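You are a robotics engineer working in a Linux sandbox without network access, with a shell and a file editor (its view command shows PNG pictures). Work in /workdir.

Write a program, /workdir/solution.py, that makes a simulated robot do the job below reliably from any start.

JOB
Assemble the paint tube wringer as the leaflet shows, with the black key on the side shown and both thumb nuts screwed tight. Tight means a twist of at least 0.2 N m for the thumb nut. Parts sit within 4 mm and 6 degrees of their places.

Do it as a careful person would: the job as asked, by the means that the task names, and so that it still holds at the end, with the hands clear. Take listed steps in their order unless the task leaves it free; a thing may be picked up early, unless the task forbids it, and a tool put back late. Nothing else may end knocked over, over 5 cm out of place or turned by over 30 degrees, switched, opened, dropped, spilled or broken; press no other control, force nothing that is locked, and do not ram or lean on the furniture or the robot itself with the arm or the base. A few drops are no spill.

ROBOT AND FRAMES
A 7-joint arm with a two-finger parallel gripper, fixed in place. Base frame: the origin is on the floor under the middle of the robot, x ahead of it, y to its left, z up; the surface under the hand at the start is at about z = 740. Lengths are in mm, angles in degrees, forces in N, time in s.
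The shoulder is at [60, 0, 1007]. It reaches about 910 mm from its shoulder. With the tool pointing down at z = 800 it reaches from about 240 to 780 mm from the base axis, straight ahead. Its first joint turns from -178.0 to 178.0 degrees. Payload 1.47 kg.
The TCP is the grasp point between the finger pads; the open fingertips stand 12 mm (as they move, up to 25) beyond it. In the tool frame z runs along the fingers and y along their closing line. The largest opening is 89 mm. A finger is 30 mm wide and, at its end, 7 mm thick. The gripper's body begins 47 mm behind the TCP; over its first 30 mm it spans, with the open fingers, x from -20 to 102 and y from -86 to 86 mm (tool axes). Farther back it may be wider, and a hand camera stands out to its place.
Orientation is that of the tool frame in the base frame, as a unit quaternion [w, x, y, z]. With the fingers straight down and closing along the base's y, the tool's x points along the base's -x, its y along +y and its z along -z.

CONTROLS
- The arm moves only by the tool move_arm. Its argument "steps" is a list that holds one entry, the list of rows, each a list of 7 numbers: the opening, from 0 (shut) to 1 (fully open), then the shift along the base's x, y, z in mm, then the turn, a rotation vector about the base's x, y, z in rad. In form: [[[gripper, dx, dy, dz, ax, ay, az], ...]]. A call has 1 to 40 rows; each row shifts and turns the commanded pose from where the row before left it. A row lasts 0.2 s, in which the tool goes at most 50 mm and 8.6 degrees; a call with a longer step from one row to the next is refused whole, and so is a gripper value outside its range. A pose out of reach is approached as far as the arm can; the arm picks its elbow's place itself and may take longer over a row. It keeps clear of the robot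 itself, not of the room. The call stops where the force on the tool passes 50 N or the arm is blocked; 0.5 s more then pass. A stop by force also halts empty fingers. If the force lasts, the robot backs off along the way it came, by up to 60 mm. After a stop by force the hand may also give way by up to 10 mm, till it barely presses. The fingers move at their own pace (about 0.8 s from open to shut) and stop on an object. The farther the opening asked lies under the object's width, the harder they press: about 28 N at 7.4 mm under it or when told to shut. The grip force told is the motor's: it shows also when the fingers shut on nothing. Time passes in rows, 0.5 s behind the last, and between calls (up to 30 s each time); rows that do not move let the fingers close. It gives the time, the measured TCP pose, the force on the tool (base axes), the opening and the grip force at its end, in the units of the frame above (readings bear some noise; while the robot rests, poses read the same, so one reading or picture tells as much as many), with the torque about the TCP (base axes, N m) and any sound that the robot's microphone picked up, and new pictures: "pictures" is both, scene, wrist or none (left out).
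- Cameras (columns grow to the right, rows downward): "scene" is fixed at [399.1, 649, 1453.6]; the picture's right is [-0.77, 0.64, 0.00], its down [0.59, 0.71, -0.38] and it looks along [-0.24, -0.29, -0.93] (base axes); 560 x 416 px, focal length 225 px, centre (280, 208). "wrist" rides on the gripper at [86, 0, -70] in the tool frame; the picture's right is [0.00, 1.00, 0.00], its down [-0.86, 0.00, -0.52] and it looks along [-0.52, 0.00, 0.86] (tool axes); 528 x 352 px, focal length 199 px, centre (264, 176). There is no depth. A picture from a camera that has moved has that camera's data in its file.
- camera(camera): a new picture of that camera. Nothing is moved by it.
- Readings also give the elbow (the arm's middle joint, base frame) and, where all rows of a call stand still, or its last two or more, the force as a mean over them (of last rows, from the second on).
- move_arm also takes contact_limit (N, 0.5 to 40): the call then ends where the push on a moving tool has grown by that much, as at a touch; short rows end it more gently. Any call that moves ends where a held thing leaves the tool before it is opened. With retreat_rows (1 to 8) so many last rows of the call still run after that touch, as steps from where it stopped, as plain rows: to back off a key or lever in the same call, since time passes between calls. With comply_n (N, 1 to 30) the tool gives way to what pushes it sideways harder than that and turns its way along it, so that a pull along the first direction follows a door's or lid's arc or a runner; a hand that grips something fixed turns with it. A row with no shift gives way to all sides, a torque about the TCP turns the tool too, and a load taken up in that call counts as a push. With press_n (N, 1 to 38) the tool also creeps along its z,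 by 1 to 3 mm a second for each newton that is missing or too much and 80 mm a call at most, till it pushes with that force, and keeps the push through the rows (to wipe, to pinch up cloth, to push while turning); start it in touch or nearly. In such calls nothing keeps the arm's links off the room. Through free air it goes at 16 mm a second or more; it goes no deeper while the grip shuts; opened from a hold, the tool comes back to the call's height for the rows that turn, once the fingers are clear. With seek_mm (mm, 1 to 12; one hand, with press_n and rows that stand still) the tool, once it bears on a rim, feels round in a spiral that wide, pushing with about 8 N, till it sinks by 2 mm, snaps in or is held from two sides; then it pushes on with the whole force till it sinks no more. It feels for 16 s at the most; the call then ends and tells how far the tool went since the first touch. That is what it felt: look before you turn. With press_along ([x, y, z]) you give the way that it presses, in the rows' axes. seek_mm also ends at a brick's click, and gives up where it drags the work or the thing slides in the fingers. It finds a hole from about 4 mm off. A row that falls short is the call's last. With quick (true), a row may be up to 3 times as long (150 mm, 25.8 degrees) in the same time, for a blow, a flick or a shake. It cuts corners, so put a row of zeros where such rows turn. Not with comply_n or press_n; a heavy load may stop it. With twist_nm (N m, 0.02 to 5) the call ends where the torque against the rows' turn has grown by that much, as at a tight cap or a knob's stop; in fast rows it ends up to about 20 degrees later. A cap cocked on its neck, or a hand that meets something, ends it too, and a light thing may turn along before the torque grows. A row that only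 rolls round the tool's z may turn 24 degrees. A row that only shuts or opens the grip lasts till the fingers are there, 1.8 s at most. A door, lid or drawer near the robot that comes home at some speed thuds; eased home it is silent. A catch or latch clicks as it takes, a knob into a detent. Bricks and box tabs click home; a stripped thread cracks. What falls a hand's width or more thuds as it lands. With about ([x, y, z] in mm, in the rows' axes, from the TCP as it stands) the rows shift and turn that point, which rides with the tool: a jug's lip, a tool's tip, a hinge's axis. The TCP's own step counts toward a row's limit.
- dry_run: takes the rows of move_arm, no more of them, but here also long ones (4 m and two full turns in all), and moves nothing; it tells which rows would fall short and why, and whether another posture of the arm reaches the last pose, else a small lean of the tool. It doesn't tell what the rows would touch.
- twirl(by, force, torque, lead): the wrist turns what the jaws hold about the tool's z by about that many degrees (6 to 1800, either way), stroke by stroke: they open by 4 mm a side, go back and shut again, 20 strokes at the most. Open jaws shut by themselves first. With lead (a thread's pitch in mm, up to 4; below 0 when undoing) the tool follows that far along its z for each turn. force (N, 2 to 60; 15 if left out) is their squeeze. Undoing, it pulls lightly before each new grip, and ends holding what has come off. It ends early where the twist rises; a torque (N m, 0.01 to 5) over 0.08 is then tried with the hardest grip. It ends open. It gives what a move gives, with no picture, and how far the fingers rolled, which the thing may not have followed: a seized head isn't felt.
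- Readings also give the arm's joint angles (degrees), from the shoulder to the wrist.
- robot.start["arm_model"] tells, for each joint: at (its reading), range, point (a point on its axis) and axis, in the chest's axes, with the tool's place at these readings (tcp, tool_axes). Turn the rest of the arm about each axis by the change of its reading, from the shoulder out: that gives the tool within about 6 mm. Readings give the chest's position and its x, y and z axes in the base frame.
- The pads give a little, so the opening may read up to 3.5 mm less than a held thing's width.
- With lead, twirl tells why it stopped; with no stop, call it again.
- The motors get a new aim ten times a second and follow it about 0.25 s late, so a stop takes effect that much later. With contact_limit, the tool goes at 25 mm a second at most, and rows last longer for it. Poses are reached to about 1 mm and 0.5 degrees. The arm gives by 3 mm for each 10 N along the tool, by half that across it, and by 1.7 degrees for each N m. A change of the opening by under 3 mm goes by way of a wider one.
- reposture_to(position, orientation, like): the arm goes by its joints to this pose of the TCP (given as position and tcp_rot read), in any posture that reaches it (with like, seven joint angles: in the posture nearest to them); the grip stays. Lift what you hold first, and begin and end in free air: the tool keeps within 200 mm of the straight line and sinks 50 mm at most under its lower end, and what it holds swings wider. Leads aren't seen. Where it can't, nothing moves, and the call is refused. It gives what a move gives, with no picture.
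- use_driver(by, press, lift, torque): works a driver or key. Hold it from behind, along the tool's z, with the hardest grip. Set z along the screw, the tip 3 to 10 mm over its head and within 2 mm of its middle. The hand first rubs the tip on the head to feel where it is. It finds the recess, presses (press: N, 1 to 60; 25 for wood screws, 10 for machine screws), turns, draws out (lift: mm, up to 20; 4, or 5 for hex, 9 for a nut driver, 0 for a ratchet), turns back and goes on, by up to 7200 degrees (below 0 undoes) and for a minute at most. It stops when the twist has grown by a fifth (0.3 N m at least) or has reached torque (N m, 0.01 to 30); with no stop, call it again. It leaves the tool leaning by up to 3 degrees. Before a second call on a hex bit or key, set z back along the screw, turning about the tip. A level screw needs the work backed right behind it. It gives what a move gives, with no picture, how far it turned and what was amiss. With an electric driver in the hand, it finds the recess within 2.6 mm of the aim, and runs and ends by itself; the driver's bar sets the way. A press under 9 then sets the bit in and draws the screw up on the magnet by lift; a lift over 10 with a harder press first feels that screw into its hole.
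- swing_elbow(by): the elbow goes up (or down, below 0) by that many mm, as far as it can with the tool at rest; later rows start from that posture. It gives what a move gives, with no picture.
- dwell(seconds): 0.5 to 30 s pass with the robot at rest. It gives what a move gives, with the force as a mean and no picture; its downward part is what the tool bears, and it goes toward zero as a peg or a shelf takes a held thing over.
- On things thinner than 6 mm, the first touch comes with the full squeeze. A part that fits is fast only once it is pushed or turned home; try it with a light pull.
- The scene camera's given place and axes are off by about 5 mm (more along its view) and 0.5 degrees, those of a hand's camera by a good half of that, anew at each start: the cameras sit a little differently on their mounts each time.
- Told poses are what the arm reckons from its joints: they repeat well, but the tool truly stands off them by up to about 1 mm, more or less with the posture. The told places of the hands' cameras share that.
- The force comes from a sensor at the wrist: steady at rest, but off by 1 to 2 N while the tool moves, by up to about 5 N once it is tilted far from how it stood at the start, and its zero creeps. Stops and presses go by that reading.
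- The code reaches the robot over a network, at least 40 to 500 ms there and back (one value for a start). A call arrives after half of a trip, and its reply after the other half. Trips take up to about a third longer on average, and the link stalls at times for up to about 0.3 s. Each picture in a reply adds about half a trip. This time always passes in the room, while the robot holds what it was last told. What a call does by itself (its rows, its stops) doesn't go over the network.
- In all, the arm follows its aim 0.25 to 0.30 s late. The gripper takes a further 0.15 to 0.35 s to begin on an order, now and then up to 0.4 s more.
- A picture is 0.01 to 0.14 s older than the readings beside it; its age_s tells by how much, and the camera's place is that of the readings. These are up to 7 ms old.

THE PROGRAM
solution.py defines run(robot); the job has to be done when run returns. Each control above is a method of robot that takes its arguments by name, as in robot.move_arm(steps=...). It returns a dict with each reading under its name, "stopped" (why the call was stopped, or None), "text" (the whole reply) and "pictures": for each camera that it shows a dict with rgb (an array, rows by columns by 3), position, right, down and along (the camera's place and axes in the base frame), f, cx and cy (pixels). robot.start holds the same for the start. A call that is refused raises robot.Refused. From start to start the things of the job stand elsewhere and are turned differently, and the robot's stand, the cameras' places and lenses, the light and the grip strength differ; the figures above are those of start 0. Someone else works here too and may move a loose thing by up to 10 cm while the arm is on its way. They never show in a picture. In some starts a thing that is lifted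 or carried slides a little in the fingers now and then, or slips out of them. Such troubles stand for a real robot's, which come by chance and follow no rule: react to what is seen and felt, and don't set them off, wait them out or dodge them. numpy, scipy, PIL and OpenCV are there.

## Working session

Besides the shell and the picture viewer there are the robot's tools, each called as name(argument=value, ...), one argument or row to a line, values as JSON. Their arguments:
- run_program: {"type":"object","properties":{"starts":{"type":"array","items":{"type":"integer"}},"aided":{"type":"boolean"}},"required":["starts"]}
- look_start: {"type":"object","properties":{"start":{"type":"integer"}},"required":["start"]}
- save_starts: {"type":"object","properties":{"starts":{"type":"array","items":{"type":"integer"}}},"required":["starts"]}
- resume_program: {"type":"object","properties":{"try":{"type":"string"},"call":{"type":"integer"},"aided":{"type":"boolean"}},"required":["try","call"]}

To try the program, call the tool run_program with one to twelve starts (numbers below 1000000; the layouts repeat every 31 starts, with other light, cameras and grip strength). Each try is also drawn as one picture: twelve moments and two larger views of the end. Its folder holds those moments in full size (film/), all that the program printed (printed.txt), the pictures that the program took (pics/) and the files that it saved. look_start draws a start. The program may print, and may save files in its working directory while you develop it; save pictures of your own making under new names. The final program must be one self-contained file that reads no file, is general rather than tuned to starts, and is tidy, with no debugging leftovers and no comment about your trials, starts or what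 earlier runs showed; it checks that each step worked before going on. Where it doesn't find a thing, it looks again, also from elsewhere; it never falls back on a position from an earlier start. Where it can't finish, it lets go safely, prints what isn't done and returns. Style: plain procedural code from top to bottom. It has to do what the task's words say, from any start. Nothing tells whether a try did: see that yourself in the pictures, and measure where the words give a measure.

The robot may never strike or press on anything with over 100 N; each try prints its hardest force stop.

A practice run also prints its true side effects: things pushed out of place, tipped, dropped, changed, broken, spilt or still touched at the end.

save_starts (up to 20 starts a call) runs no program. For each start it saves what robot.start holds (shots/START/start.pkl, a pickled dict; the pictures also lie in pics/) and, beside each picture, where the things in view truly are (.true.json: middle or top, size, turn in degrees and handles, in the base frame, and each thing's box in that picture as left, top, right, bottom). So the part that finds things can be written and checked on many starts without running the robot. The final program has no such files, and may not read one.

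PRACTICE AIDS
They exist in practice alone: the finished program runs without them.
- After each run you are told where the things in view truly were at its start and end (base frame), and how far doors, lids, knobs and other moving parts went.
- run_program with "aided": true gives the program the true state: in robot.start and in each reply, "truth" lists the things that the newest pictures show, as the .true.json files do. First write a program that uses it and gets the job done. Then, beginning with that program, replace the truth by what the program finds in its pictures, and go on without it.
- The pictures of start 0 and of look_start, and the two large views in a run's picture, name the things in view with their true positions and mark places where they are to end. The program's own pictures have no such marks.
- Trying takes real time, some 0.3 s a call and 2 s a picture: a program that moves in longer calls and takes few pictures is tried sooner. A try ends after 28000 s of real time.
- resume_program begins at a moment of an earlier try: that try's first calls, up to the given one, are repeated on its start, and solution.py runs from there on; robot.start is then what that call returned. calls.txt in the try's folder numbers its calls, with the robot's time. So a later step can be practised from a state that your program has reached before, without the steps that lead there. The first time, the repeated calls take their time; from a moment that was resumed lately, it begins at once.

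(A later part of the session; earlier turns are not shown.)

run_program(
  starts=[27,28,29,30,0,1,2,4,5,6,12,13],
  aided=true,
)

```text
start 27: the program ran to its end; ended at 1497 s after 560 calls; force stops 0; side effects: wr nut1 on the floor; wr upper was dropped, not set down; wr bridge was dropped, not set down; wr block1 was dropped, not set down; picture: runs/026_start27/film.png
truly, at the start (base frame, mm): rimmed roller middle [269.0, 586.0, 767.0], turned -40.0 degrees; key roller middle [328.0, 636.0, 767.0], turned -40.0 degrees; bearing block middle [590.0, 188.0, 756.0], turned -18.0 degrees; bearing block middle [507.0, 666.0, 756.0], turned -111.0 degrees; bridge plate middle [636.0, 282.0, 752.0], turned 135.0 degrees; thumb nut middle [379.0, 312.0, 747.0], turned 38.0 degrees; thumb nut middle [600.0, 424.0, 747.0], turned -82.0 degrees
truly, at the end (base frame, mm): rimmed roller middle [441.0, 475.0, 775.0], turned -45.0 degrees; key roller middle [451.0, 466.0, 801.0], turned -45.0 degrees; bearing block middle [476.0, 441.0, 822.0], turned -46.0 degrees; bridge plate middle [440.0, 476.0, 852.0], turned 135.0 degrees; thumb nut middle [464.0, 429.0, 853.0], turned 15.0 degrees; thumb nut middle [724.0, 352.0, 7.0], turned 49.0 degrees; cloud canvas middle [64.0, 723.0, 751.0], turned -45.0 degrees; field canvas middle [6.0, 781.0, 751.0], turned -135.0 degrees; sun canvas middle [-52.0, 839.0, 751.0], turned -45.0 degrees; lake canvas middle [122.0, 781.0, 751.0], turned 45.0 degrees; barn canvas middle [64.0, 839.0, 751.0], turned -45.0 degrees; bird canvas middle [6.0, 897.0, 751.0], turned 135.0 degrees; roller cradle middle [288.0, 621.0, 754.0], turned -36.0 degrees
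                                                                                                                                                                                                                                                                                                                                                                                                                                                                                                                                                                                                                                                                                                                                                                                                                                                                                                                                                                                                                                                                                                                                                                                                                                                                                                                                                                                                                                                                                                                                                                                                                                                                                                                                                                                                                                                                                                                                                                                                                                                                                                                                                                                                                                                                                                                                                                                                                                                                                                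                                                           
END fitted 6 t 1496.6 real 1886 cpu 238

start 28: the program ran to its end; ended at 813 s after 304 calls; force stops 0; side effects: wr upper was dropped, not set down; wr block1 was dropped, not set down; picture: runs/026_start28/film.png
truly, at the start (base frame, mm): rimmed roller middle [655.0, 346.0, 767.0], turned -111.0 degrees; key roller middle [721.0, 306.0, 767.0], turned -111.0 degrees; bearing block middle [591.0, 17.0, 756.0], turned -126.0 degrees; bearing block middle [711.0, 6.0, 756.0], turned 149.0 degrees; bridge plate middle [479.0, 231.0, 752.0], turned -108.0 degrees; thumb nut middle [720.0, -77.0, 747.0], turned 58.0 degrees; thumb nut middle [750.0, 103.0, 747.0], turned 148.0 degrees
truly, at the end (base frame, mm): rimmed roller middle [648.0, 174.0, 775.0], turned -90.0 degrees; key roller middle [648.0, 163.0, 801.0], turned -90.0 degrees; bearing block middle [648.0, 125.0, 822.0], turned -90.0 degrees; bearing block middle [849.0, 110.0, 751.0], turned 36.0 degrees; bridge plate middle [479.0, 231.0, 752.0], turned -108.0 degrees; thumb nut middle [720.0, -77.0, 747.0], turned 58.0 degrees; thumb nut middle [750.0, 103.0, 747.0], turned 148.0 degrees; roller cradle middle [692.0, 336.0, 754.0], turned -110.0 degrees; leaflet middle [974.0, 235.0, 873.0], turned -93.0 degrees
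                                                                                                                                                                                                                                                                                                                                                                                                                                                                                                                                                                                                                                                                                                                                                                                                                                                                                                                                                                                                                                                                                                                                                                                                                                                                                                                                                                                                                                                                                                                                                                                                                                                                                                                                                                                                                                                                                                                                                                                                                                                                                                                                                                                                                                                                                                                                                                                                                                                                                                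                                                            
END fitted 3 t 813.1 real 1266 cpu 208

start 29: the program ran to its end; ended at 1131 s after 406 calls; force stops 0; side effects: wr upper was dropped, not set down; wr block1 was dropped, not set down; wr lower was dropped, not set down; picture: runs/026_start29/film.png
truly, at the start (base frame, mm): rimmed roller middle [553.0, 388.0, 767.0], turned -107.0 degrees; key roller middle [622.0, 353.0, 767.0], turned -107.0 degrees; bearing block middle [425.0, 174.0, 756.0], turned 163.0 degrees; bearing block middle [631.0, 126.0, 756.0], turned -40.0 degrees; bridge plate middle [749.0, -66.0, 752.0], turned -46.0 degrees; thumb nut middle [350.0, 95.0, 747.0], turned 63.0 degrees; thumb nut middle [428.0, 29.0, 747.0], turned -108.0 degrees
truly, at the end (base frame, mm): rimmed roller middle [549.0, 124.0, 775.0], turned -90.0 degrees; key roller middle [549.0, 113.0, 801.0], turned -90.0 degrees; bearing block middle [425.0, 174.0, 756.0], turned 163.0 degrees; bearing block middle [609.0, 87.0, 750.0], turned -80.0 degrees; bridge plate middle [749.0, -66.0, 752.0], turned -46.0 degrees; thumb nut middle [350.0, 95.0, 747.0], turned 63.0 degrees; thumb nut middle [428.0, 29.0, 747.0], turned -108.0 degrees; leaflet middle [840.0, 238.0, 873.0], turned -88.0 degrees; roller cradle middle [590.0, 377.0, 754.0], turned -107.0 degrees
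                                                                                                                                                                                                                                                                                                                                                                                                                                                                                                                                                                                                                                                                                                                                                                                                                                                                                                                                                                                                                                                                                                                                                                                                                                                                                                                                                                                                                                                                                                                                                                                                                                                                                                                                                                                                                                                                                                                                                                                                                                                                                                                                                                                                                                                                                                                                                                                                                                                                                                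                                                           
END fitted 2 t 1131.0 real 1743 cpu 372

start 30: the program ran to its end; ended at 1374 s after 521 calls; force stops 0; side effects: wr bridge was dropped, not set down; wr upper was dropped, not set down; wr block1 was dropped, not set down; picture: runs/026_start30/film.png
truly, at the start (base frame, mm): rimmed roller middle [217.0, 595.0, 767.0], turned -43.0 degrees; key roller middle [278.0, 642.0, 767.0], turned -43.0 degrees; bearing block middle [206.0, 390.0, 756.0], turned -30.0 degrees; bearing block middle [442.0, 293.0, 756.0], turned 163.0 degrees; bridge plate middle [519.0, 377.0, 752.0], turned -61.0 degrees; thumb nut middle [379.0, 328.0, 747.0], turned 54.0 degrees; thumb nut middle [490.0, 259.0, 747.0], turned -168.0 degrees; roller cradle middle [243.0, 623.0, 754.0], turned -43.0 degrees
truly, at the end (base frame, mm): rimmed roller middle [370.0, 476.0, 775.0], turned 135.0 degrees; key roller middle [380.0, 466.0, 801.0], turned -45.0 degrees; bearing block middle [334.0, 511.0, 822.0], turned 136.0 degrees; bridge plate middle [370.0, 477.0, 852.0], turned -45.0 degrees; thumb nut middle [393.0, 429.0, 853.0], turned 28.0 degrees; thumb nut middle [346.0, 523.0, 853.0], turned 171.0 degrees; roller cradle middle [241.0, 624.0, 754.0], turned -42.0 degrees; leaflet middle [630.0, 594.0, 873.0], turned -56.0 degrees; lake canvas middle [51.0, 781.0, 751.0], turned 45.0 degrees; mountain canvas middle [109.0, 839.0, 751.0], turned -135.0 degrees; cloud canvas middle [-7.0, 723.0, 751.0], turned -45.0 degrees
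                                                                                                                                                                                                                                                                                                                                                                                                                                                                                                                                                                                                                                                                                                                                                                                                                                                                                                                                                                                                                                                                                                                                                                                                                                                                                                                                                                                                                                                                                                                                                                                                                                                                                                                                                                                                                                                                                                                                                                                                                                                                                                                                                                                                                                                                                                                                                                                                                                                                                                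                                                           
END fitted 7 t 1373.4 real 1692 cpu 184

start 0: the program ran to its end; ended at 1031 s after 412 calls; force stops 0; side effects: wr block1 was dropped, not set down; wr lower was dropped, not set down; picture: runs/026_start0/film.png
truly, at the start (base frame, mm): rimmed roller middle [175.0, 421.0, 767.0], turned -61.0 degrees; key roller middle [248.0, 446.0, 767.0], turned -61.0 degrees; bearing block middle [500.0, 393.0, 756.0], turned 59.0 degrees; bearing block middle [563.0, 80.0, 756.0], turned 146.0 degrees; bridge plate middle [536.0, 168.0, 752.0], turned -126.0 degrees; thumb nut middle [575.0, 369.0, 747.0], turned 88.0 degrees; thumb nut middle [408.0, 120.0, 747.0], turned -71.0 degrees; roller cradle middle [208.0, 439.0, 754.0], turned -61.0 degrees; leaflet middle [667.0, 516.0, 873.0], turned -48.0 degrees
truly, at the end (base frame, mm): rimmed roller middle [441.0, 334.0, 775.0], turned -45.0 degrees; key roller middle [450.0, 325.0, 801.0], turned -45.0 degrees; bearing block middle [476.0, 300.0, 822.0], turned 135.0 degrees; bearing block middle [405.0, 370.0, 822.0], turned 136.0 degrees; bridge plate middle [566.0, 423.0, 754.0], turned -33.0 degrees; thumb nut middle [574.0, 368.0, 747.0], turned 89.0 degrees; thumb nut middle [408.0, 120.0, 747.0], turned -71.0 degrees; leaflet middle [668.0, 517.0, 873.0], turned -48.0 degrees; roller cradle middle [199.0, 438.0, 754.0], turned -60.0 degrees; mountain canvas middle [180.0, 697.0, 751.0], turned -135.0 degrees
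                                                                                                                                                                                                                                                                                                                                                                                                                                                                                                                                                                                                                                                                                                                                                                                                                                                                                                                                                                                                                                                                                                                                                                                                                                                                                                                                                                                                                                                                                                                                                                                                                                                                                                                                                                                                                                                                                                                                                                                                                                                                                                                                                                                                                                                                                                                                                                                                                                                                                                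                                                           
END fitted 4 t 1030.4 real 1409 cpu 222

start 1: the program ran to its end; ended at 871 s after 281 calls; force stops 0; side effects: wr block1 on the floor; picture: runs/026_start1/film.png
truly, at the start (base frame, mm): rimmed roller middle [242.0, 745.0, 767.0], turned -42.0 degrees; key roller middle [303.0, 793.0, 767.0], turned -42.0 degrees; bearing block middle [267.0, 454.0, 756.0], turned -145.0 degrees; bearing block middle [381.0, 645.0, 756.0], turned 178.0 degrees; bridge plate middle [547.0, 478.0, 752.0], turned -173.0 degrees; thumb nut middle [316.0, 416.0, 747.0], turned 25.0 degrees; thumb nut middle [374.0, 480.0, 747.0], turned -117.0 degrees
truly, at the end (base frame, mm): rimmed roller middle [334.0, 581.0, 775.0], turned -45.0 degrees; key roller middle [343.0, 574.0, 801.0], turned -45.0 degrees; bearing block middle [370.0, 547.0, 822.0], turned 135.0 degrees; bearing block middle [-883.0, 508.0, 16.0], turned 26.0 degrees; bridge plate middle [547.0, 478.0, 752.0], turned -173.0 degrees; thumb nut middle [316.0, 416.0, 747.0], turned 25.0 degrees; thumb nut middle [374.0, 480.0, 747.0], turned -117.0 degrees; cloud canvas middle [-43.0, 829.0, 751.0], turned -45.0 degrees; field canvas middle [-101.0, 887.0, 751.0], turned -135.0 degrees; lake canvas middle [15.0, 887.0, 751.0], turned 45.0 degrees; sun canvas middle [-159.0, 945.0, 751.0], turned -45.0 degrees; barn canvas middle [-43.0, 945.0, 751.0], turned -45.0 degrees; mountain canvas middle [73.0, 945.0, 751.0], turned -135.0 degrees; moon canvas middle [15.0, 1003.0, 751.0], turned 45.0 degrees
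                                                                                                                                                                                                                                                                                                                                                                                                                                                                                                                                                                                                                                                                                                                                                                                                                                                                                                                                                                                                                                                                                                                                                                                                                                                                                                                                                                                                                                                                                                                                                                                                                                                                                                                                                                                                                                                                                                                                                                                                                                                                                                                                                                                                                                                                                                                                                                                                                                                                                                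                                                            
END fitted 3 t 870.8 real 1343 cpu 225

start 2: the program ran to its end; ended at 780 s after 149 calls; force stops 0; side effects: none; picture: runs/026_start2/film.png
truly, at the start (base frame, mm): rimmed roller middle [105.0, 436.0, 767.0], turned -41.0 degrees; key roller middle [165.0, 484.0, 767.0], turned -41.0 degrees; bearing block middle [476.0, 209.0, 756.0], turned 118.0 degrees; bearing block middle [417.0, 496.0, 756.0], turned 122.0 degrees; bridge plate middle [445.0, 309.0, 752.0], turned -146.0 degrees; thumb nut middle [346.0, 210.0, 747.0], turned -144.0 degrees; thumb nut middle [485.0, 414.0, 747.0], turned -158.0 degrees
truly, at the end (base frame, mm): rimmed roller middle [228.0, 462.0, 760.0], turned -76.0 degrees; key roller middle [160.0, 487.0, 767.0], turned -40.0 degrees; bearing block middle [476.0, 209.0, 756.0], turned 118.0 degrees; bearing block middle [417.0, 496.0, 756.0], turned 122.0 degrees; bridge plate middle [445.0, 309.0, 752.0], turned -146.0 degrees; thumb nut middle [346.0, 210.0, 747.0], turned -144.0 degrees; thumb nut middle [485.0, 414.0, 747.0], turned -158.0 degrees; roller cradle middle [125.0, 467.0, 754.0], turned -40.0 degrees; leaflet middle [477.0, 730.0, 873.0], turned -52.0 degrees
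                                                                                                                                                                                                                                                                                                                                                                                                                                                                                                                                                                                                                                                                                                                                                                                                                                                                                                                                                                                                                                                                                                                                                                                                                                                                                                                                                                                                                                                                                                                                                                                                                                                                                                                                                                                                                                                                                                                                                                                                                                                                                                                                                                                                                                                                                                                                                                                                                                                                                                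                                                            
END fitted 0 t 779.7 real 2014 cpu 900

start 4: the program ran to its end; ended at 785 s after 242 calls; force stops 0; side effects: none; picture: runs/026_start4/film.png
truly, at the start (base frame, mm): rimmed roller middle [109.0, 496.0, 767.0], turned -64.0 degrees; key roller middle [183.0, 518.0, 767.0], turned -64.0 degrees; bearing block middle [526.0, 266.0, 756.0], turned 111.0 degrees; bearing block middle [280.0, 289.0, 756.0], turned 170.0 degrees; bridge plate middle [610.0, 249.0, 752.0], turned -149.0 degrees; thumb nut middle [478.0, 294.0, 747.0], turned 15.0 degrees; thumb nut middle [382.0, 257.0, 747.0], turned 37.0 degrees
truly, at the end (base frame, mm): rimmed roller middle [370.0, 406.0, 775.0], turned -45.0 degrees; key roller middle [376.0, 398.0, 802.0], turned -45.0 degrees; bearing block middle [526.0, 266.0, 756.0], turned 111.0 degrees; bearing block middle [280.0, 289.0, 756.0], turned 170.0 degrees; bridge plate middle [610.0, 249.0, 752.0], turned -149.0 degrees; thumb nut middle [478.0, 294.0, 747.0], turned 15.0 degrees; thumb nut middle [382.0, 257.0, 747.0], turned 37.0 degrees
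                                                                                                                                                                                                                                                                                                                                                                                                                                                                                                                                                                                                                                                                                                                                                                                                                                                                                                                                                                                                                                                                                                                                                                                                                                                                                                                                                                                                                                                                                                                                                                                                                                                                                                                                                                                                                                                                                                                                                                                                                                                                                                                                                                                                                                                                                                                                                                                                                                                                                                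                                                            
END fitted 1 t 784.4 real 1214 cpu 194

start 5: the program ran to its end; ended at 1427 s after 616 calls; force stops 0; side effects: wr block1 was dropped, not set down; wr lower was dropped, not set down; picture: runs/026_start5/film.png
truly, at the start (base frame, mm): rimmed roller middle [133.0, 612.0, 767.0], turned -24.0 degrees; key roller middle [176.0, 676.0, 767.0], turned -24.0 degrees; bearing block middle [356.0, 514.0, 756.0], turned -138.0 degrees; bearing block middle [388.0, 340.0, 756.0], turned 149.0 degrees; bridge plate middle [448.0, 263.0, 752.0], turned -84.0 degrees; thumb nut middle [330.0, 347.0, 747.0], turned -139.0 degrees; thumb nut middle [405.0, 479.0, 747.0], turned -169.0 degrees
truly, at the end (base frame, mm): rimmed roller middle [298.0, 476.0, 775.0], turned -45.0 degrees; key roller middle [308.0, 467.0, 801.0], turned -45.0 degrees; bridge plate middle [298.0, 477.0, 852.0], turned -45.0 degrees; thumb nut middle [276.0, 523.0, 853.0], turned -71.0 degrees; thumb nut middle [322.0, 429.0, 853.0], turned -176.0 degrees; roller cradle middle [148.0, 647.0, 754.0], turned -24.0 degrees; leaflet middle [535.0, 623.0, 873.0], turned -31.0 degrees; lake canvas middle [-20.0, 781.0, 751.0], turned 45.0 degrees; mountain canvas middle [38.0, 839.0, 751.0], turned -135.0 degrees; cloud canvas middle [-78.0, 723.0, 751.0], turned -45.0 degrees
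                                                                                                                                                                                                                                                                                                                                                                                                                                                                                                                                                                                                                                                                                                                                                                                                                                                                                                                                                                                                                                                                                                                                                                                                                                                                                                                                                                                                                                                                                                                                                                                                                                                                                                                                                                                                                                                                                                                                                                                                                                                                                                                                                                                                                                                                                                                                                                                                                                                                                                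                                                           
END fitted 7 t 1426.7 real 1933 cpu 236

start 6: the program ran to its end; ended at 726 s after 242 calls; force stops 0; side effects: wr lower on the floor; picture: runs/026_start6/film.png
truly, at the start (base frame, mm): rimmed roller middle [604.0, 379.0, 767.0], turned -126.0 degrees; key roller middle [658.0, 323.0, 767.0], turned -126.0 degrees; bearing block middle [488.0, 65.0, 756.0], turned 83.0 degrees; bearing block middle [536.0, -31.0, 756.0], turned 25.0 degrees; bridge plate middle [636.0, -130.0, 752.0], turned 78.0 degrees; thumb nut middle [697.0, 171.0, 749.0], turned -48.0 degrees; thumb nut middle [733.0, 59.0, 747.0], turned -133.0 degrees; roller cradle middle [635.0, 356.0, 754.0], turned -126.0 degrees
truly, at the end (base frame, mm): rimmed roller middle [222.0, 137.0, 15.0], turned 147.0 degrees; key roller middle [657.0, 324.0, 767.0], turned -128.0 degrees; bearing block middle [488.0, 65.0, 756.0], turned 83.0 degrees; bearing block middle [536.0, -31.0, 756.0], turned 25.0 degrees; bridge plate middle [636.0, -130.0, 752.0], turned 78.0 degrees; thumb nut middle [697.0, 171.0, 749.0], turned -48.0 degrees; thumb nut middle [733.0, 59.0, 747.0], turned -133.0 degrees
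                                                                                                                                                                                                                                                                                                                                                                                                                                                                                                                                                                                                                                                                                                                                                                                                                                                                                                                                                                                                                                                                                                                                                                                                                                                                                                                                                                                                                                                                                                                                                                                                                                                                                                                                                                                                                                                                                                                                                                                                                                                                                                                                                                                                                                                                                                                                                                                                                                                                                                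                                                            
END fitted 0 t 725.8 real 1111 cpu 164

start 12: the program ran to its end; ended at 1790 s after 888 calls; force stops 0; side effects: wr lower was dropped, not set down; wr bridge was dropped, not set down; picture: runs/026_start12/film.png
truly, at the start (base frame, mm): rimmed roller middle [194.0, 514.0, 767.0], turned -32.0 degrees; key roller middle [246.0, 572.0, 767.0], turned -32.0 degrees; bearing block middle [308.0, 311.0, 756.0], turned -132.0 degrees; bearing block middle [565.0, 379.0, 756.0], turned 169.0 degrees; bridge plate middle [656.0, 320.0, 752.0], turned 141.0 degrees; thumb nut middle [361.0, 337.0, 747.0], turned 131.0 degrees; thumb nut middle [526.0, 464.0, 747.0], turned -86.0 degrees; roller cradle middle [214.0, 546.0, 754.0], turned -32.0 degrees; cloud canvas middle [63.0, 652.0, 751.0], turned -45.0 degrees; lake canvas middle [121.0, 710.0, 751.0], turned 45.0 degrees; field canvas middle [5.0, 710.0, 751.0], turned -135.0 degrees
truly, at the end (base frame, mm): rimmed roller middle [440.0, 406.0, 775.0], turned -45.0 degrees; key roller middle [451.0, 395.0, 801.0], turned -45.0 degrees; bearing block middle [405.0, 441.0, 822.0], turned -44.0 degrees; bearing block middle [476.0, 370.0, 822.0], turned 135.0 degrees; bridge plate middle [441.0, 405.0, 852.0], turned 135.0 degrees; thumb nut middle [656.0, 197.0, 753.0], turned 175.0 degrees; thumb nut middle [464.0, 358.0, 859.0], turned -89.0 degrees; blank canvas middle [914.0, 31.0, 793.0], turned -45.0 degrees; canvas block middle [914.0, 31.0, 762.0], turned -45.0 degrees; leaflet middle [721.0, 552.0, 873.0], turned -42.0 degrees
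                                                                                                                                                                                                                                                                                                                                                                                                                                                                                                                                                                                                                                                                                                                                                                                                                                                                                                                                                                                                                                                                                                                                                                                                                                                                                                                                                                                                                                                                                                                                                                                                                                                                                                                                                                                                                                                                                                                                                                                                                                                                                                                                                                                                                                                                                                                                                                                                                                                                                                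                                                           
END fitted 5 t 1789.8 real 2278 cpu 341

start 13: the program ran to its end; ended at 1135 s after 500 calls; force stops 0; side effects: wr block0 was dropped, not set down; wr bridge was dropped, not set down; wr upper was dropped, not set down; picture: runs/026_start13/film.png
truly, at the start (base frame, mm): rimmed roller middle [630.0, 239.0, 767.0], turned -100.0 degrees; key roller middle [703.0, 213.0, 767.0], turned -100.0 degrees; bearing block middle [563.0, -123.0, 756.0], turned 51.0 degrees; bearing block middle [695.0, 90.0, 756.0], turned 162.0 degrees; bridge plate middle [458.0, -242.0, 752.0], turned 152.0 degrees; thumb nut middle [495.0, -155.0, 747.0], turned -34.0 degrees; thumb nut middle [688.0, -36.0, 747.0], turned 98.0 degrees
truly, at the end (base frame, mm): rimmed roller middle [598.0, 25.0, 775.0], turned -90.0 degrees; key roller middle [598.0, 12.0, 801.0], turned -90.0 degrees; bearing block middle [599.0, 75.0, 822.0], turned -90.0 degrees; bearing block middle [598.0, -24.0, 822.0], turned 90.0 degrees; bridge plate middle [525.0, -186.0, 759.0], turned -154.0 degrees; thumb nut middle [494.0, -165.0, 749.0], turned -22.0 degrees; thumb nut middle [688.0, -36.0, 747.0], turned 98.0 degrees; cloud canvas middle [506.0, 466.0, 751.0], turned -90.0 degrees; field canvas middle [506.0, 548.0, 751.0], turned 180.0 degrees; sun canvas middle [506.0, 630.0, 751.0], turned -90.0 degrees; lake canvas middle [588.0, 466.0, 751.0], turned 0.0 degrees; barn canvas middle [588.0, 548.0, 751.0], turned -90.0 degrees; bird canvas middle [588.0, 630.0, 751.0], turned 90.0 degrees
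                                                                                                                                                                                                                                                                                                                                                                                                                                                                                                                                                                                                                                                                                                                                                                                                                                                                                                                                                                                                                                                                                                                                                                                                                                                                                                                                                                                                                                                                                                                                                                                                                                                                                                                                                                                                                                                                                                                                                                                                                                                                                                                                                                                                                                                                                                                                                                                                                                                                                                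                                                           
END fitted 4 t 1134.5 real 1433 cpu 167
```

```bash
cd /workdir; cat > dev/tail.sh <<'E'
#!/bin/sh
# tail.sh run from-pattern lines
sed -n "/$2/,\$p" /workdir/runs/$1/printed.txt | grep -v "^ *$" | grep "${4:-.}" | sed 's/stopped in row [0-9]*: the held thing left the tool; the com[a-z]*/left/; s/stopped in row [0-9]*: the force on the tool changed by as much *a*/touch/; s/  */ /g' | cut -c1-170 | head -${3:-20}
E
for a in "28 s3 12" "29 s2 14" "0 s4 14" "2 s0 16"; do set -- $a; echo "## $1"; sh dev/tail.sh 026_start$1 "saved $2" $3 "stock\|LOST\|ASIDE\|grasp\|BLOCK\|Stop\|pre "; done
```

```text
## 28
 stock thu 0.90 (251 73 7 t0); thu 0.85 (71 102 7 t0); bea 0.78 (169 63 16 t0);
 grasp 0.22 0.0 0.0 0.0
 pre None 0.84 [ 0.35 -0.25 0. -0.01 -0. -0.06]
 LOST 0.0 None [-49.34 1.45 179.9 ] 456.0
 stock thu 0.90 (73 102 7 t0); bri 0.87 (-56 -169 -0 t0); cra 0.62 (-161 44 1 t0);
 stock bri 0.90 (-56 -169 0 t0);
 stock thu 0.81 (72 102 7 t0); bea 0.75 (65 201 11 t90); cra 0.73 (-161 44 -0 t0);
 stock bea 0.83 (65 201 11 t90); thu 0.77 (72 102 7 t0);
 ASIDE
 stock thu 0.90 (72 102 7 t0); bri 0.89 (-56 -169 -0 t0); cra 0.61 (-161 44 1 t0);
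 stock bea 0.81 (65 201 11 t90); thu 0.77 (72 102 7 t0);
 ASIDE
## 29
 stock bea 0.81 (18 107 10 t90);
 ASIDE 9.01 0.01 0.0 0.0 [200. 20. 10.25]
 pre None 0.74 [-0.58 0.51 -0. 0. -0. -0.47]
 LOST 0.0 None [146.01 55.76 180.12] 707.3
 stock bri 0.82 (192 201 -0 t0); bea 0.75 (38 61 10 t90);
 stock bea 0.79 (38 61 10 t90);
 ASIDE
 stock bri 0.82 (192 201 -0 t0); bea 0.68 (38 61 10 t90);
 stock bea 0.79 (39 61 10 t90);
 ASIDE
 stock bri 0.80 (192 201 -0 t0); bea 0.72 (38 61 10 t90);
 stock bea 0.77 (39 61 10 t90);
 ASIDE
 stock bri 0.86 (192 201 -0 t0); bea 0.71 (38 60 10 t90);
## 0
 stock thu 0.88 (129 -175 7 t0); bri 0.87 (186 -48 -0 t0);
 grasp 0.17 0.03 0.0 0.0
 pre None 0.73 [ 0.21 0.57 0.06 -0.01 -0.01 0.04]
 LOST 0.0 None [ -0.93 -0.62 180.27] 671.1
 stock thu 0.86 (71 119 7 t0); bri* 0.85 (28 144 23 t138) ERR2/t139;
 stock thu 0.82 (71 118 7 t0); bri* 0.86 (29 144 22 t139) ERR2/t139;
 ASIDE
 stock thu 0.80 (71 118 7 t0); bri* 0.64 (28 146 21 t144) ERR4/t139;
 stock thu 0.81 (71 118 7 t0); bri* 0.85 (29 144 22 t139) ERR2/t139;
 ASIDE
 stock thu 0.86 (71 118 7 t0); bri* 0.86 (28 144 22 t138) ERR2/t139;
 stock thu 0.82 (71 118 7 t0); bri* 0.86 (29 144 22 t139) ERR2/t139;
 ASIDE
 stock thu 0.82 (71 118 7 t0); bri* 0.82 (28 144 23 t139) ERR2/t139;
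## 2
 stock rim 0.73 (-159 -166 27 t0); key 0.58 (-164 -90 27 t0) ERR14/t0; cra 0.46 (-162 -128 0 t0); cra 0.45 (-246 -313 0 t0); key* 0.27 (-143 -168 61 t105) ERR86/t0;
 ASIDE 11.51 30.87 30.0 0.0 [-200. 60. 15.5]
 pre None 0.0 [0. 0. 0. 0. 0. 0.]
 stock rim 0.70 (-158 -166 27 t60); key 0.59 (-163 -90 27 t0) ERR14/t0; cra 0.29 (-161 -128 0 t0);
 grasp 2.73 0.01 0.0 16.0
 pre None 0.74 [ 0.75 -0.54 -0.04 0.03 0.03 0.02]
 LOST 0.0 None [-28.76 -20.02 180.32] 210.9
 stock bea 0.81 (19 98 16 t0); cra 0.50 (-167 -129 0 t0); rim 0.37 (-106 -58 13 t165) ERR18/t61;
 stock key 0.70 (-169 -91 27 t45) ERR13/t135; rim* 0.66 (-90 -60 20 t7) ERR1/t61; cra 0.50 (-167 -129 1 t0); rim* 0.30 (-134 -80 38 t50) ERR52/t61;
 ASIDE
 stock bea 0.83 (19 98 16 t0); cra 0.50 (-166 -129 0 t0); rim 0.46 (-88 -55 27 t0) ERR9/t61; key* 0.49 (-48 -61 53 t54) ERR114/t135;
 stock key 0.63 (-168 -91 27 t45) ERR13/t135; rim* 0.65 (-90 -60 20 t9) ERR0/t61; cra 0.50 (-167 -129 0 t0);
 ASIDE
 stock bea 0.81 (19 98 16 t0); cra 0.50 (-166 -128 0 t0); rim 0.50 (-89 -53 27 t0) ERR10/t61;
 stock key 0.63 (-169 -91 27 t45) ERR13/t135; cra 0.50 (-167 -129 1 t0); rim 0.47 (-92 -60 27 t165) ERR7/t61; key* 0.31 (-117 -75 41 t82) ERR43/t135;
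 ASIDE
```

```bash
cd /workdir && for a in "4 s1 34" "12 s5 12"; do set -- $a; echo "## $1"; sh dev/tail.sh 026_start$1 "saved $2" $3 "stock\|LOST\|ASIDE\|grasp\|BLOCK\|Stop\|sits\|lowered\|shut\|SLID\|TURN\|multi"; done; echo; grep -v "^ *$" runs/026_start12/printed.txt | tail -22 | cut -c1-150; sh dev/tail.sh 026_start13 "saved s4" 14 "stock\|LOST\|ASIDE\|grasp\|BLOCK\|Stop\|pre "
```

```text
## 4
 stock cra 0.52 (-234 -80 0 t0); key 0.47 (-223 -43 27 t30) ERR13/t22;
 grasp 3.12 7.49 22.5 0.0
 multi 0.64 [0.07 0.09 0.09 0.08 0.07 0.04] TRUE [ 5.3 -12. 0.1] {'yaw': -63.0, 'tilt': 22}
 shut 25.5 0.52 [-0.27 -0.19 0.1 0.16 0.16 -0.43] TRUE [12.7 1.2 -0.4] {'tilt': 22}
 LOST 32.0 None [ 0.01 7.32 155.06] 387.2
 stock thu 0.74 (114 -97 7 t0); thu 0.72 (156 -2 7 t0); bea 0.66 (19 -146 16 t0);
 stock key 0.54 (-222 -42 27 t30) ERR13/t22; cra 0.44 (-234 -78 0 t0);
 grasp 3.12 7.49 22.5 0.0
 multi 0.69 [-0.29 0.47 0.14 -0.03 0.02 0.08] TRUE [ 5.6 -11.7 0.1] {'yaw': -63.0, 'tilt': 22}
 shut 25.5 0.57 [-0.04 -0.13 0.28 -0.25 0.25 0.01] TRUE [-12. -0.3 -0.1] {'tilt': 22}
 SLID TRUE [-9.3 0.2 -0.4] {'tilt': 7}
 lowered [0 0] touch[-0.73 0.16 2.08] [0.4, 0.1, 0.3]
 sits 0.61 [-2.64 1.57 -0.49 0.16 1. -1.02] TRUE [ 6.1 -7.2 2. ] {'yaw': -45.0, 'tilt': 3}
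 stock thu 0.79 (156 -2 7 t0); thu 0.74 (114 -96 7 t0); bea 0.61 (19 -146 17 t0);
 stock cra 0.60 (-233 -77 0 t0);
 stock
 stock thu 0.77 (114 -96 7 t0); bea 0.63 (18 -146 16 t0); key* 0.27 (-16 7 71 t107) ERR28/t3;
 stock cra 0.57 (-234 -78 1 t0);
 stock thu 0.75 (155 -2 7 t0); bri 0.75 (280 59 -0 t0); bea 0.65 (208 12 17 t0);
 stock bri 0.83 (280 59 -0 t0); thu 0.76 (155 -2 7 t0); thu 0.73 (113 -96 7 t0); bea 0.72 (208 12 16 t0);
 stock
 stock
 stock
 stock bri 0.80 (280 59 -0 t0);
 stock
 stock
 stock
Stopped: no key roller was found. Not fitted: key roller, bearing block, bearing block, bridge plate, thumb nut, thumb nut.
## 12
 stock thu 0.84 (19 102 7 t0);
 grasp 0.01 0.0 0.0 0.0
 multi 0.96 [-0.03 -0.38 0.47 -0.01 -0. -0. ] TRUE [ 0.9 -0.7 -0.4] {'yaw': -86.0, 'tilt': 0}
 shut 25.9 0.96 [-0.18 -0.14 0.8 -0.06 0.38 0.24] TRUE [ 1.1 -0.8 0.4] {'tilt': 0}
 lowered [0 0] None [-0.07 0.09 -2.33] [-0.3, -0.2, 0.5]
 LOST 31.9 None [ 50.12 -17.36 139.22] 867.4
 stock thu 0.80 (-8 -105 7 t0); thu* 0.36 (48 -16 125 t142) ERR7/t0;
 stock thu 0.84 (-8 -105 7 t0); thu* 0.45 (56 -19 119 t95) ERR6/t0;
 grasp 0.57 0.0 0.0 0.0
 multi 0.94 [-0.06 0.19 0.22 -0.02 -0.01 0. ] TRUE [ 1.1 0.2 -0.3] {'yaw': 131.0, 'tilt': 0}
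 shut 25.9 0.98 [-0.45 -0.14 0.19 0.07 0.18 -0.1 ] TRUE [0. 0.3 0.3] {'tilt': 1}
 lowered [0 0] touch [ 0.07 0.54 12.75] [-0.1, -0.1, 0.2]

   frame 0.58 [ 0.49  0.11  0.13 -0.03  0.03 -0.02]
   lowered [ 1.2  -2.08] stopped in row 3: the force on the tool changed by as much a [ 1.49 -0.97  9.28] [-0.6, -0.8, 1.5]
   in hand 25.2 10.79 [-4.14 -0.04 -0.29  0.02  4.28 -0.02] TRUE [-0.6  0.2 -3.7] {'tilt': 90}
   SLID TRUE [ 8.2  0.2 -9.9] {'tilt': 90}
   set down None [ 0.17 -0.23 -3.97  0.01  0.21 -0.16]
   == thumb nut 1697.8
   stock thu 0.82 (201 -41 13 t90);
   grasp 16.05 60.0 30.0 0.0
   pre None 0.85 [ 0.45 -0.77  0.03 -0.    0.    0.4 ]
   multi 0.89 [-0.08  0.55 -0.63 -0.02  0.   -0.1 ] TRUE [-0.  -0.3  1.1] {'yaw': -1.0, 'tilt': 90}
   shut 25.2 0.9 [-0.97 -0.07 -0.25 -0.64  0.08  0.2 ] TRUE [ 1.2 -0.2 -0.2] {'tilt': 90}
   LOST 0.0 stopped in row 6: the held thing left the tool; the commande [236.74 -76.5   56.87] 1743.0
   == thumb nut 1745.9
   stock thu 0.77 (219 -35 13 t90);
   grasp 16.9 45.0 45.0 0.0
   pre None 0.85 [-0.01 -0.71 -0.01 -0.    0.   -0.56]
   multi 0.85 [-0.02  0.22 -0.04 -0.01  0.   -0.07] TRUE [0.4 0.4 0.4] {'yaw': 157.0, 'tilt': 90}
   shut 25.2 0.77 [-0.74 -0.13 -0.04 -0.18  0.11  0.08] TRUE [ 1.  -0.   0.4] {'tilt': 90}
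   LOST 7.2 None [232.66 -69.1   70.19] 1785.8
Stopped: the thumb nut could not be put in. Not fitted: thumb nut, thumb nut.
saved end 1789.8
END fitted 5 t 1789.8 real 2278 cpu 341
 stock bri 0.89 (267 -140 -0 t0); thu 0.87 (179 -104 7 t0);
 grasp 0.24 0.06 0.0 0.0
 pre None 0.86 [-0.83 0.05 -0. -0.03 -0.01 -0.01]
 LOST 0.0 None [166.16 -60.42 179.84] 843.1
 stock bri 0.44 (206 -74 0 t0) ERR8/t17;
 stock bri 0.52 (208 -76 0 t0) ERR9/t17;
 grasp 0.11 0.02 0.0 0.0
 pre None 0.41 [ 3.14 1.72 0.24 0. -0. -0.45]
 BLOCKED touch [ 1.6 0.35 9.41 -0.13 0.06 0. ] [0.6, 0.4, 1.4]
 stock bri 0.44 (208 -75 0 t0) ERR8/t16; thu 0.37 (185 -105 12 t90) ERR6/t16;
 stock thu 0.84 (61 91 7 t0); bri 0.35 (210 -78 -0 t0) ERR9/t16;
 stock
 stock
 stock
```

```bash
cd /workdir && wc -l src/*.py && cat dev/build.sh
```

```text
  151 src/a_head.py
  128 src/b_move.py
  155 src/c_shapes.py
  241 src/d_see.py
  333 src/e_find.py
  118 src/f_plan.py
  267 src/g_work.py
 1393 total
#!/bin/sh
cd /workdir; cat src/*.py dev/devlib.py $1 > solution.py; python3 -m py_compile solution.py
```

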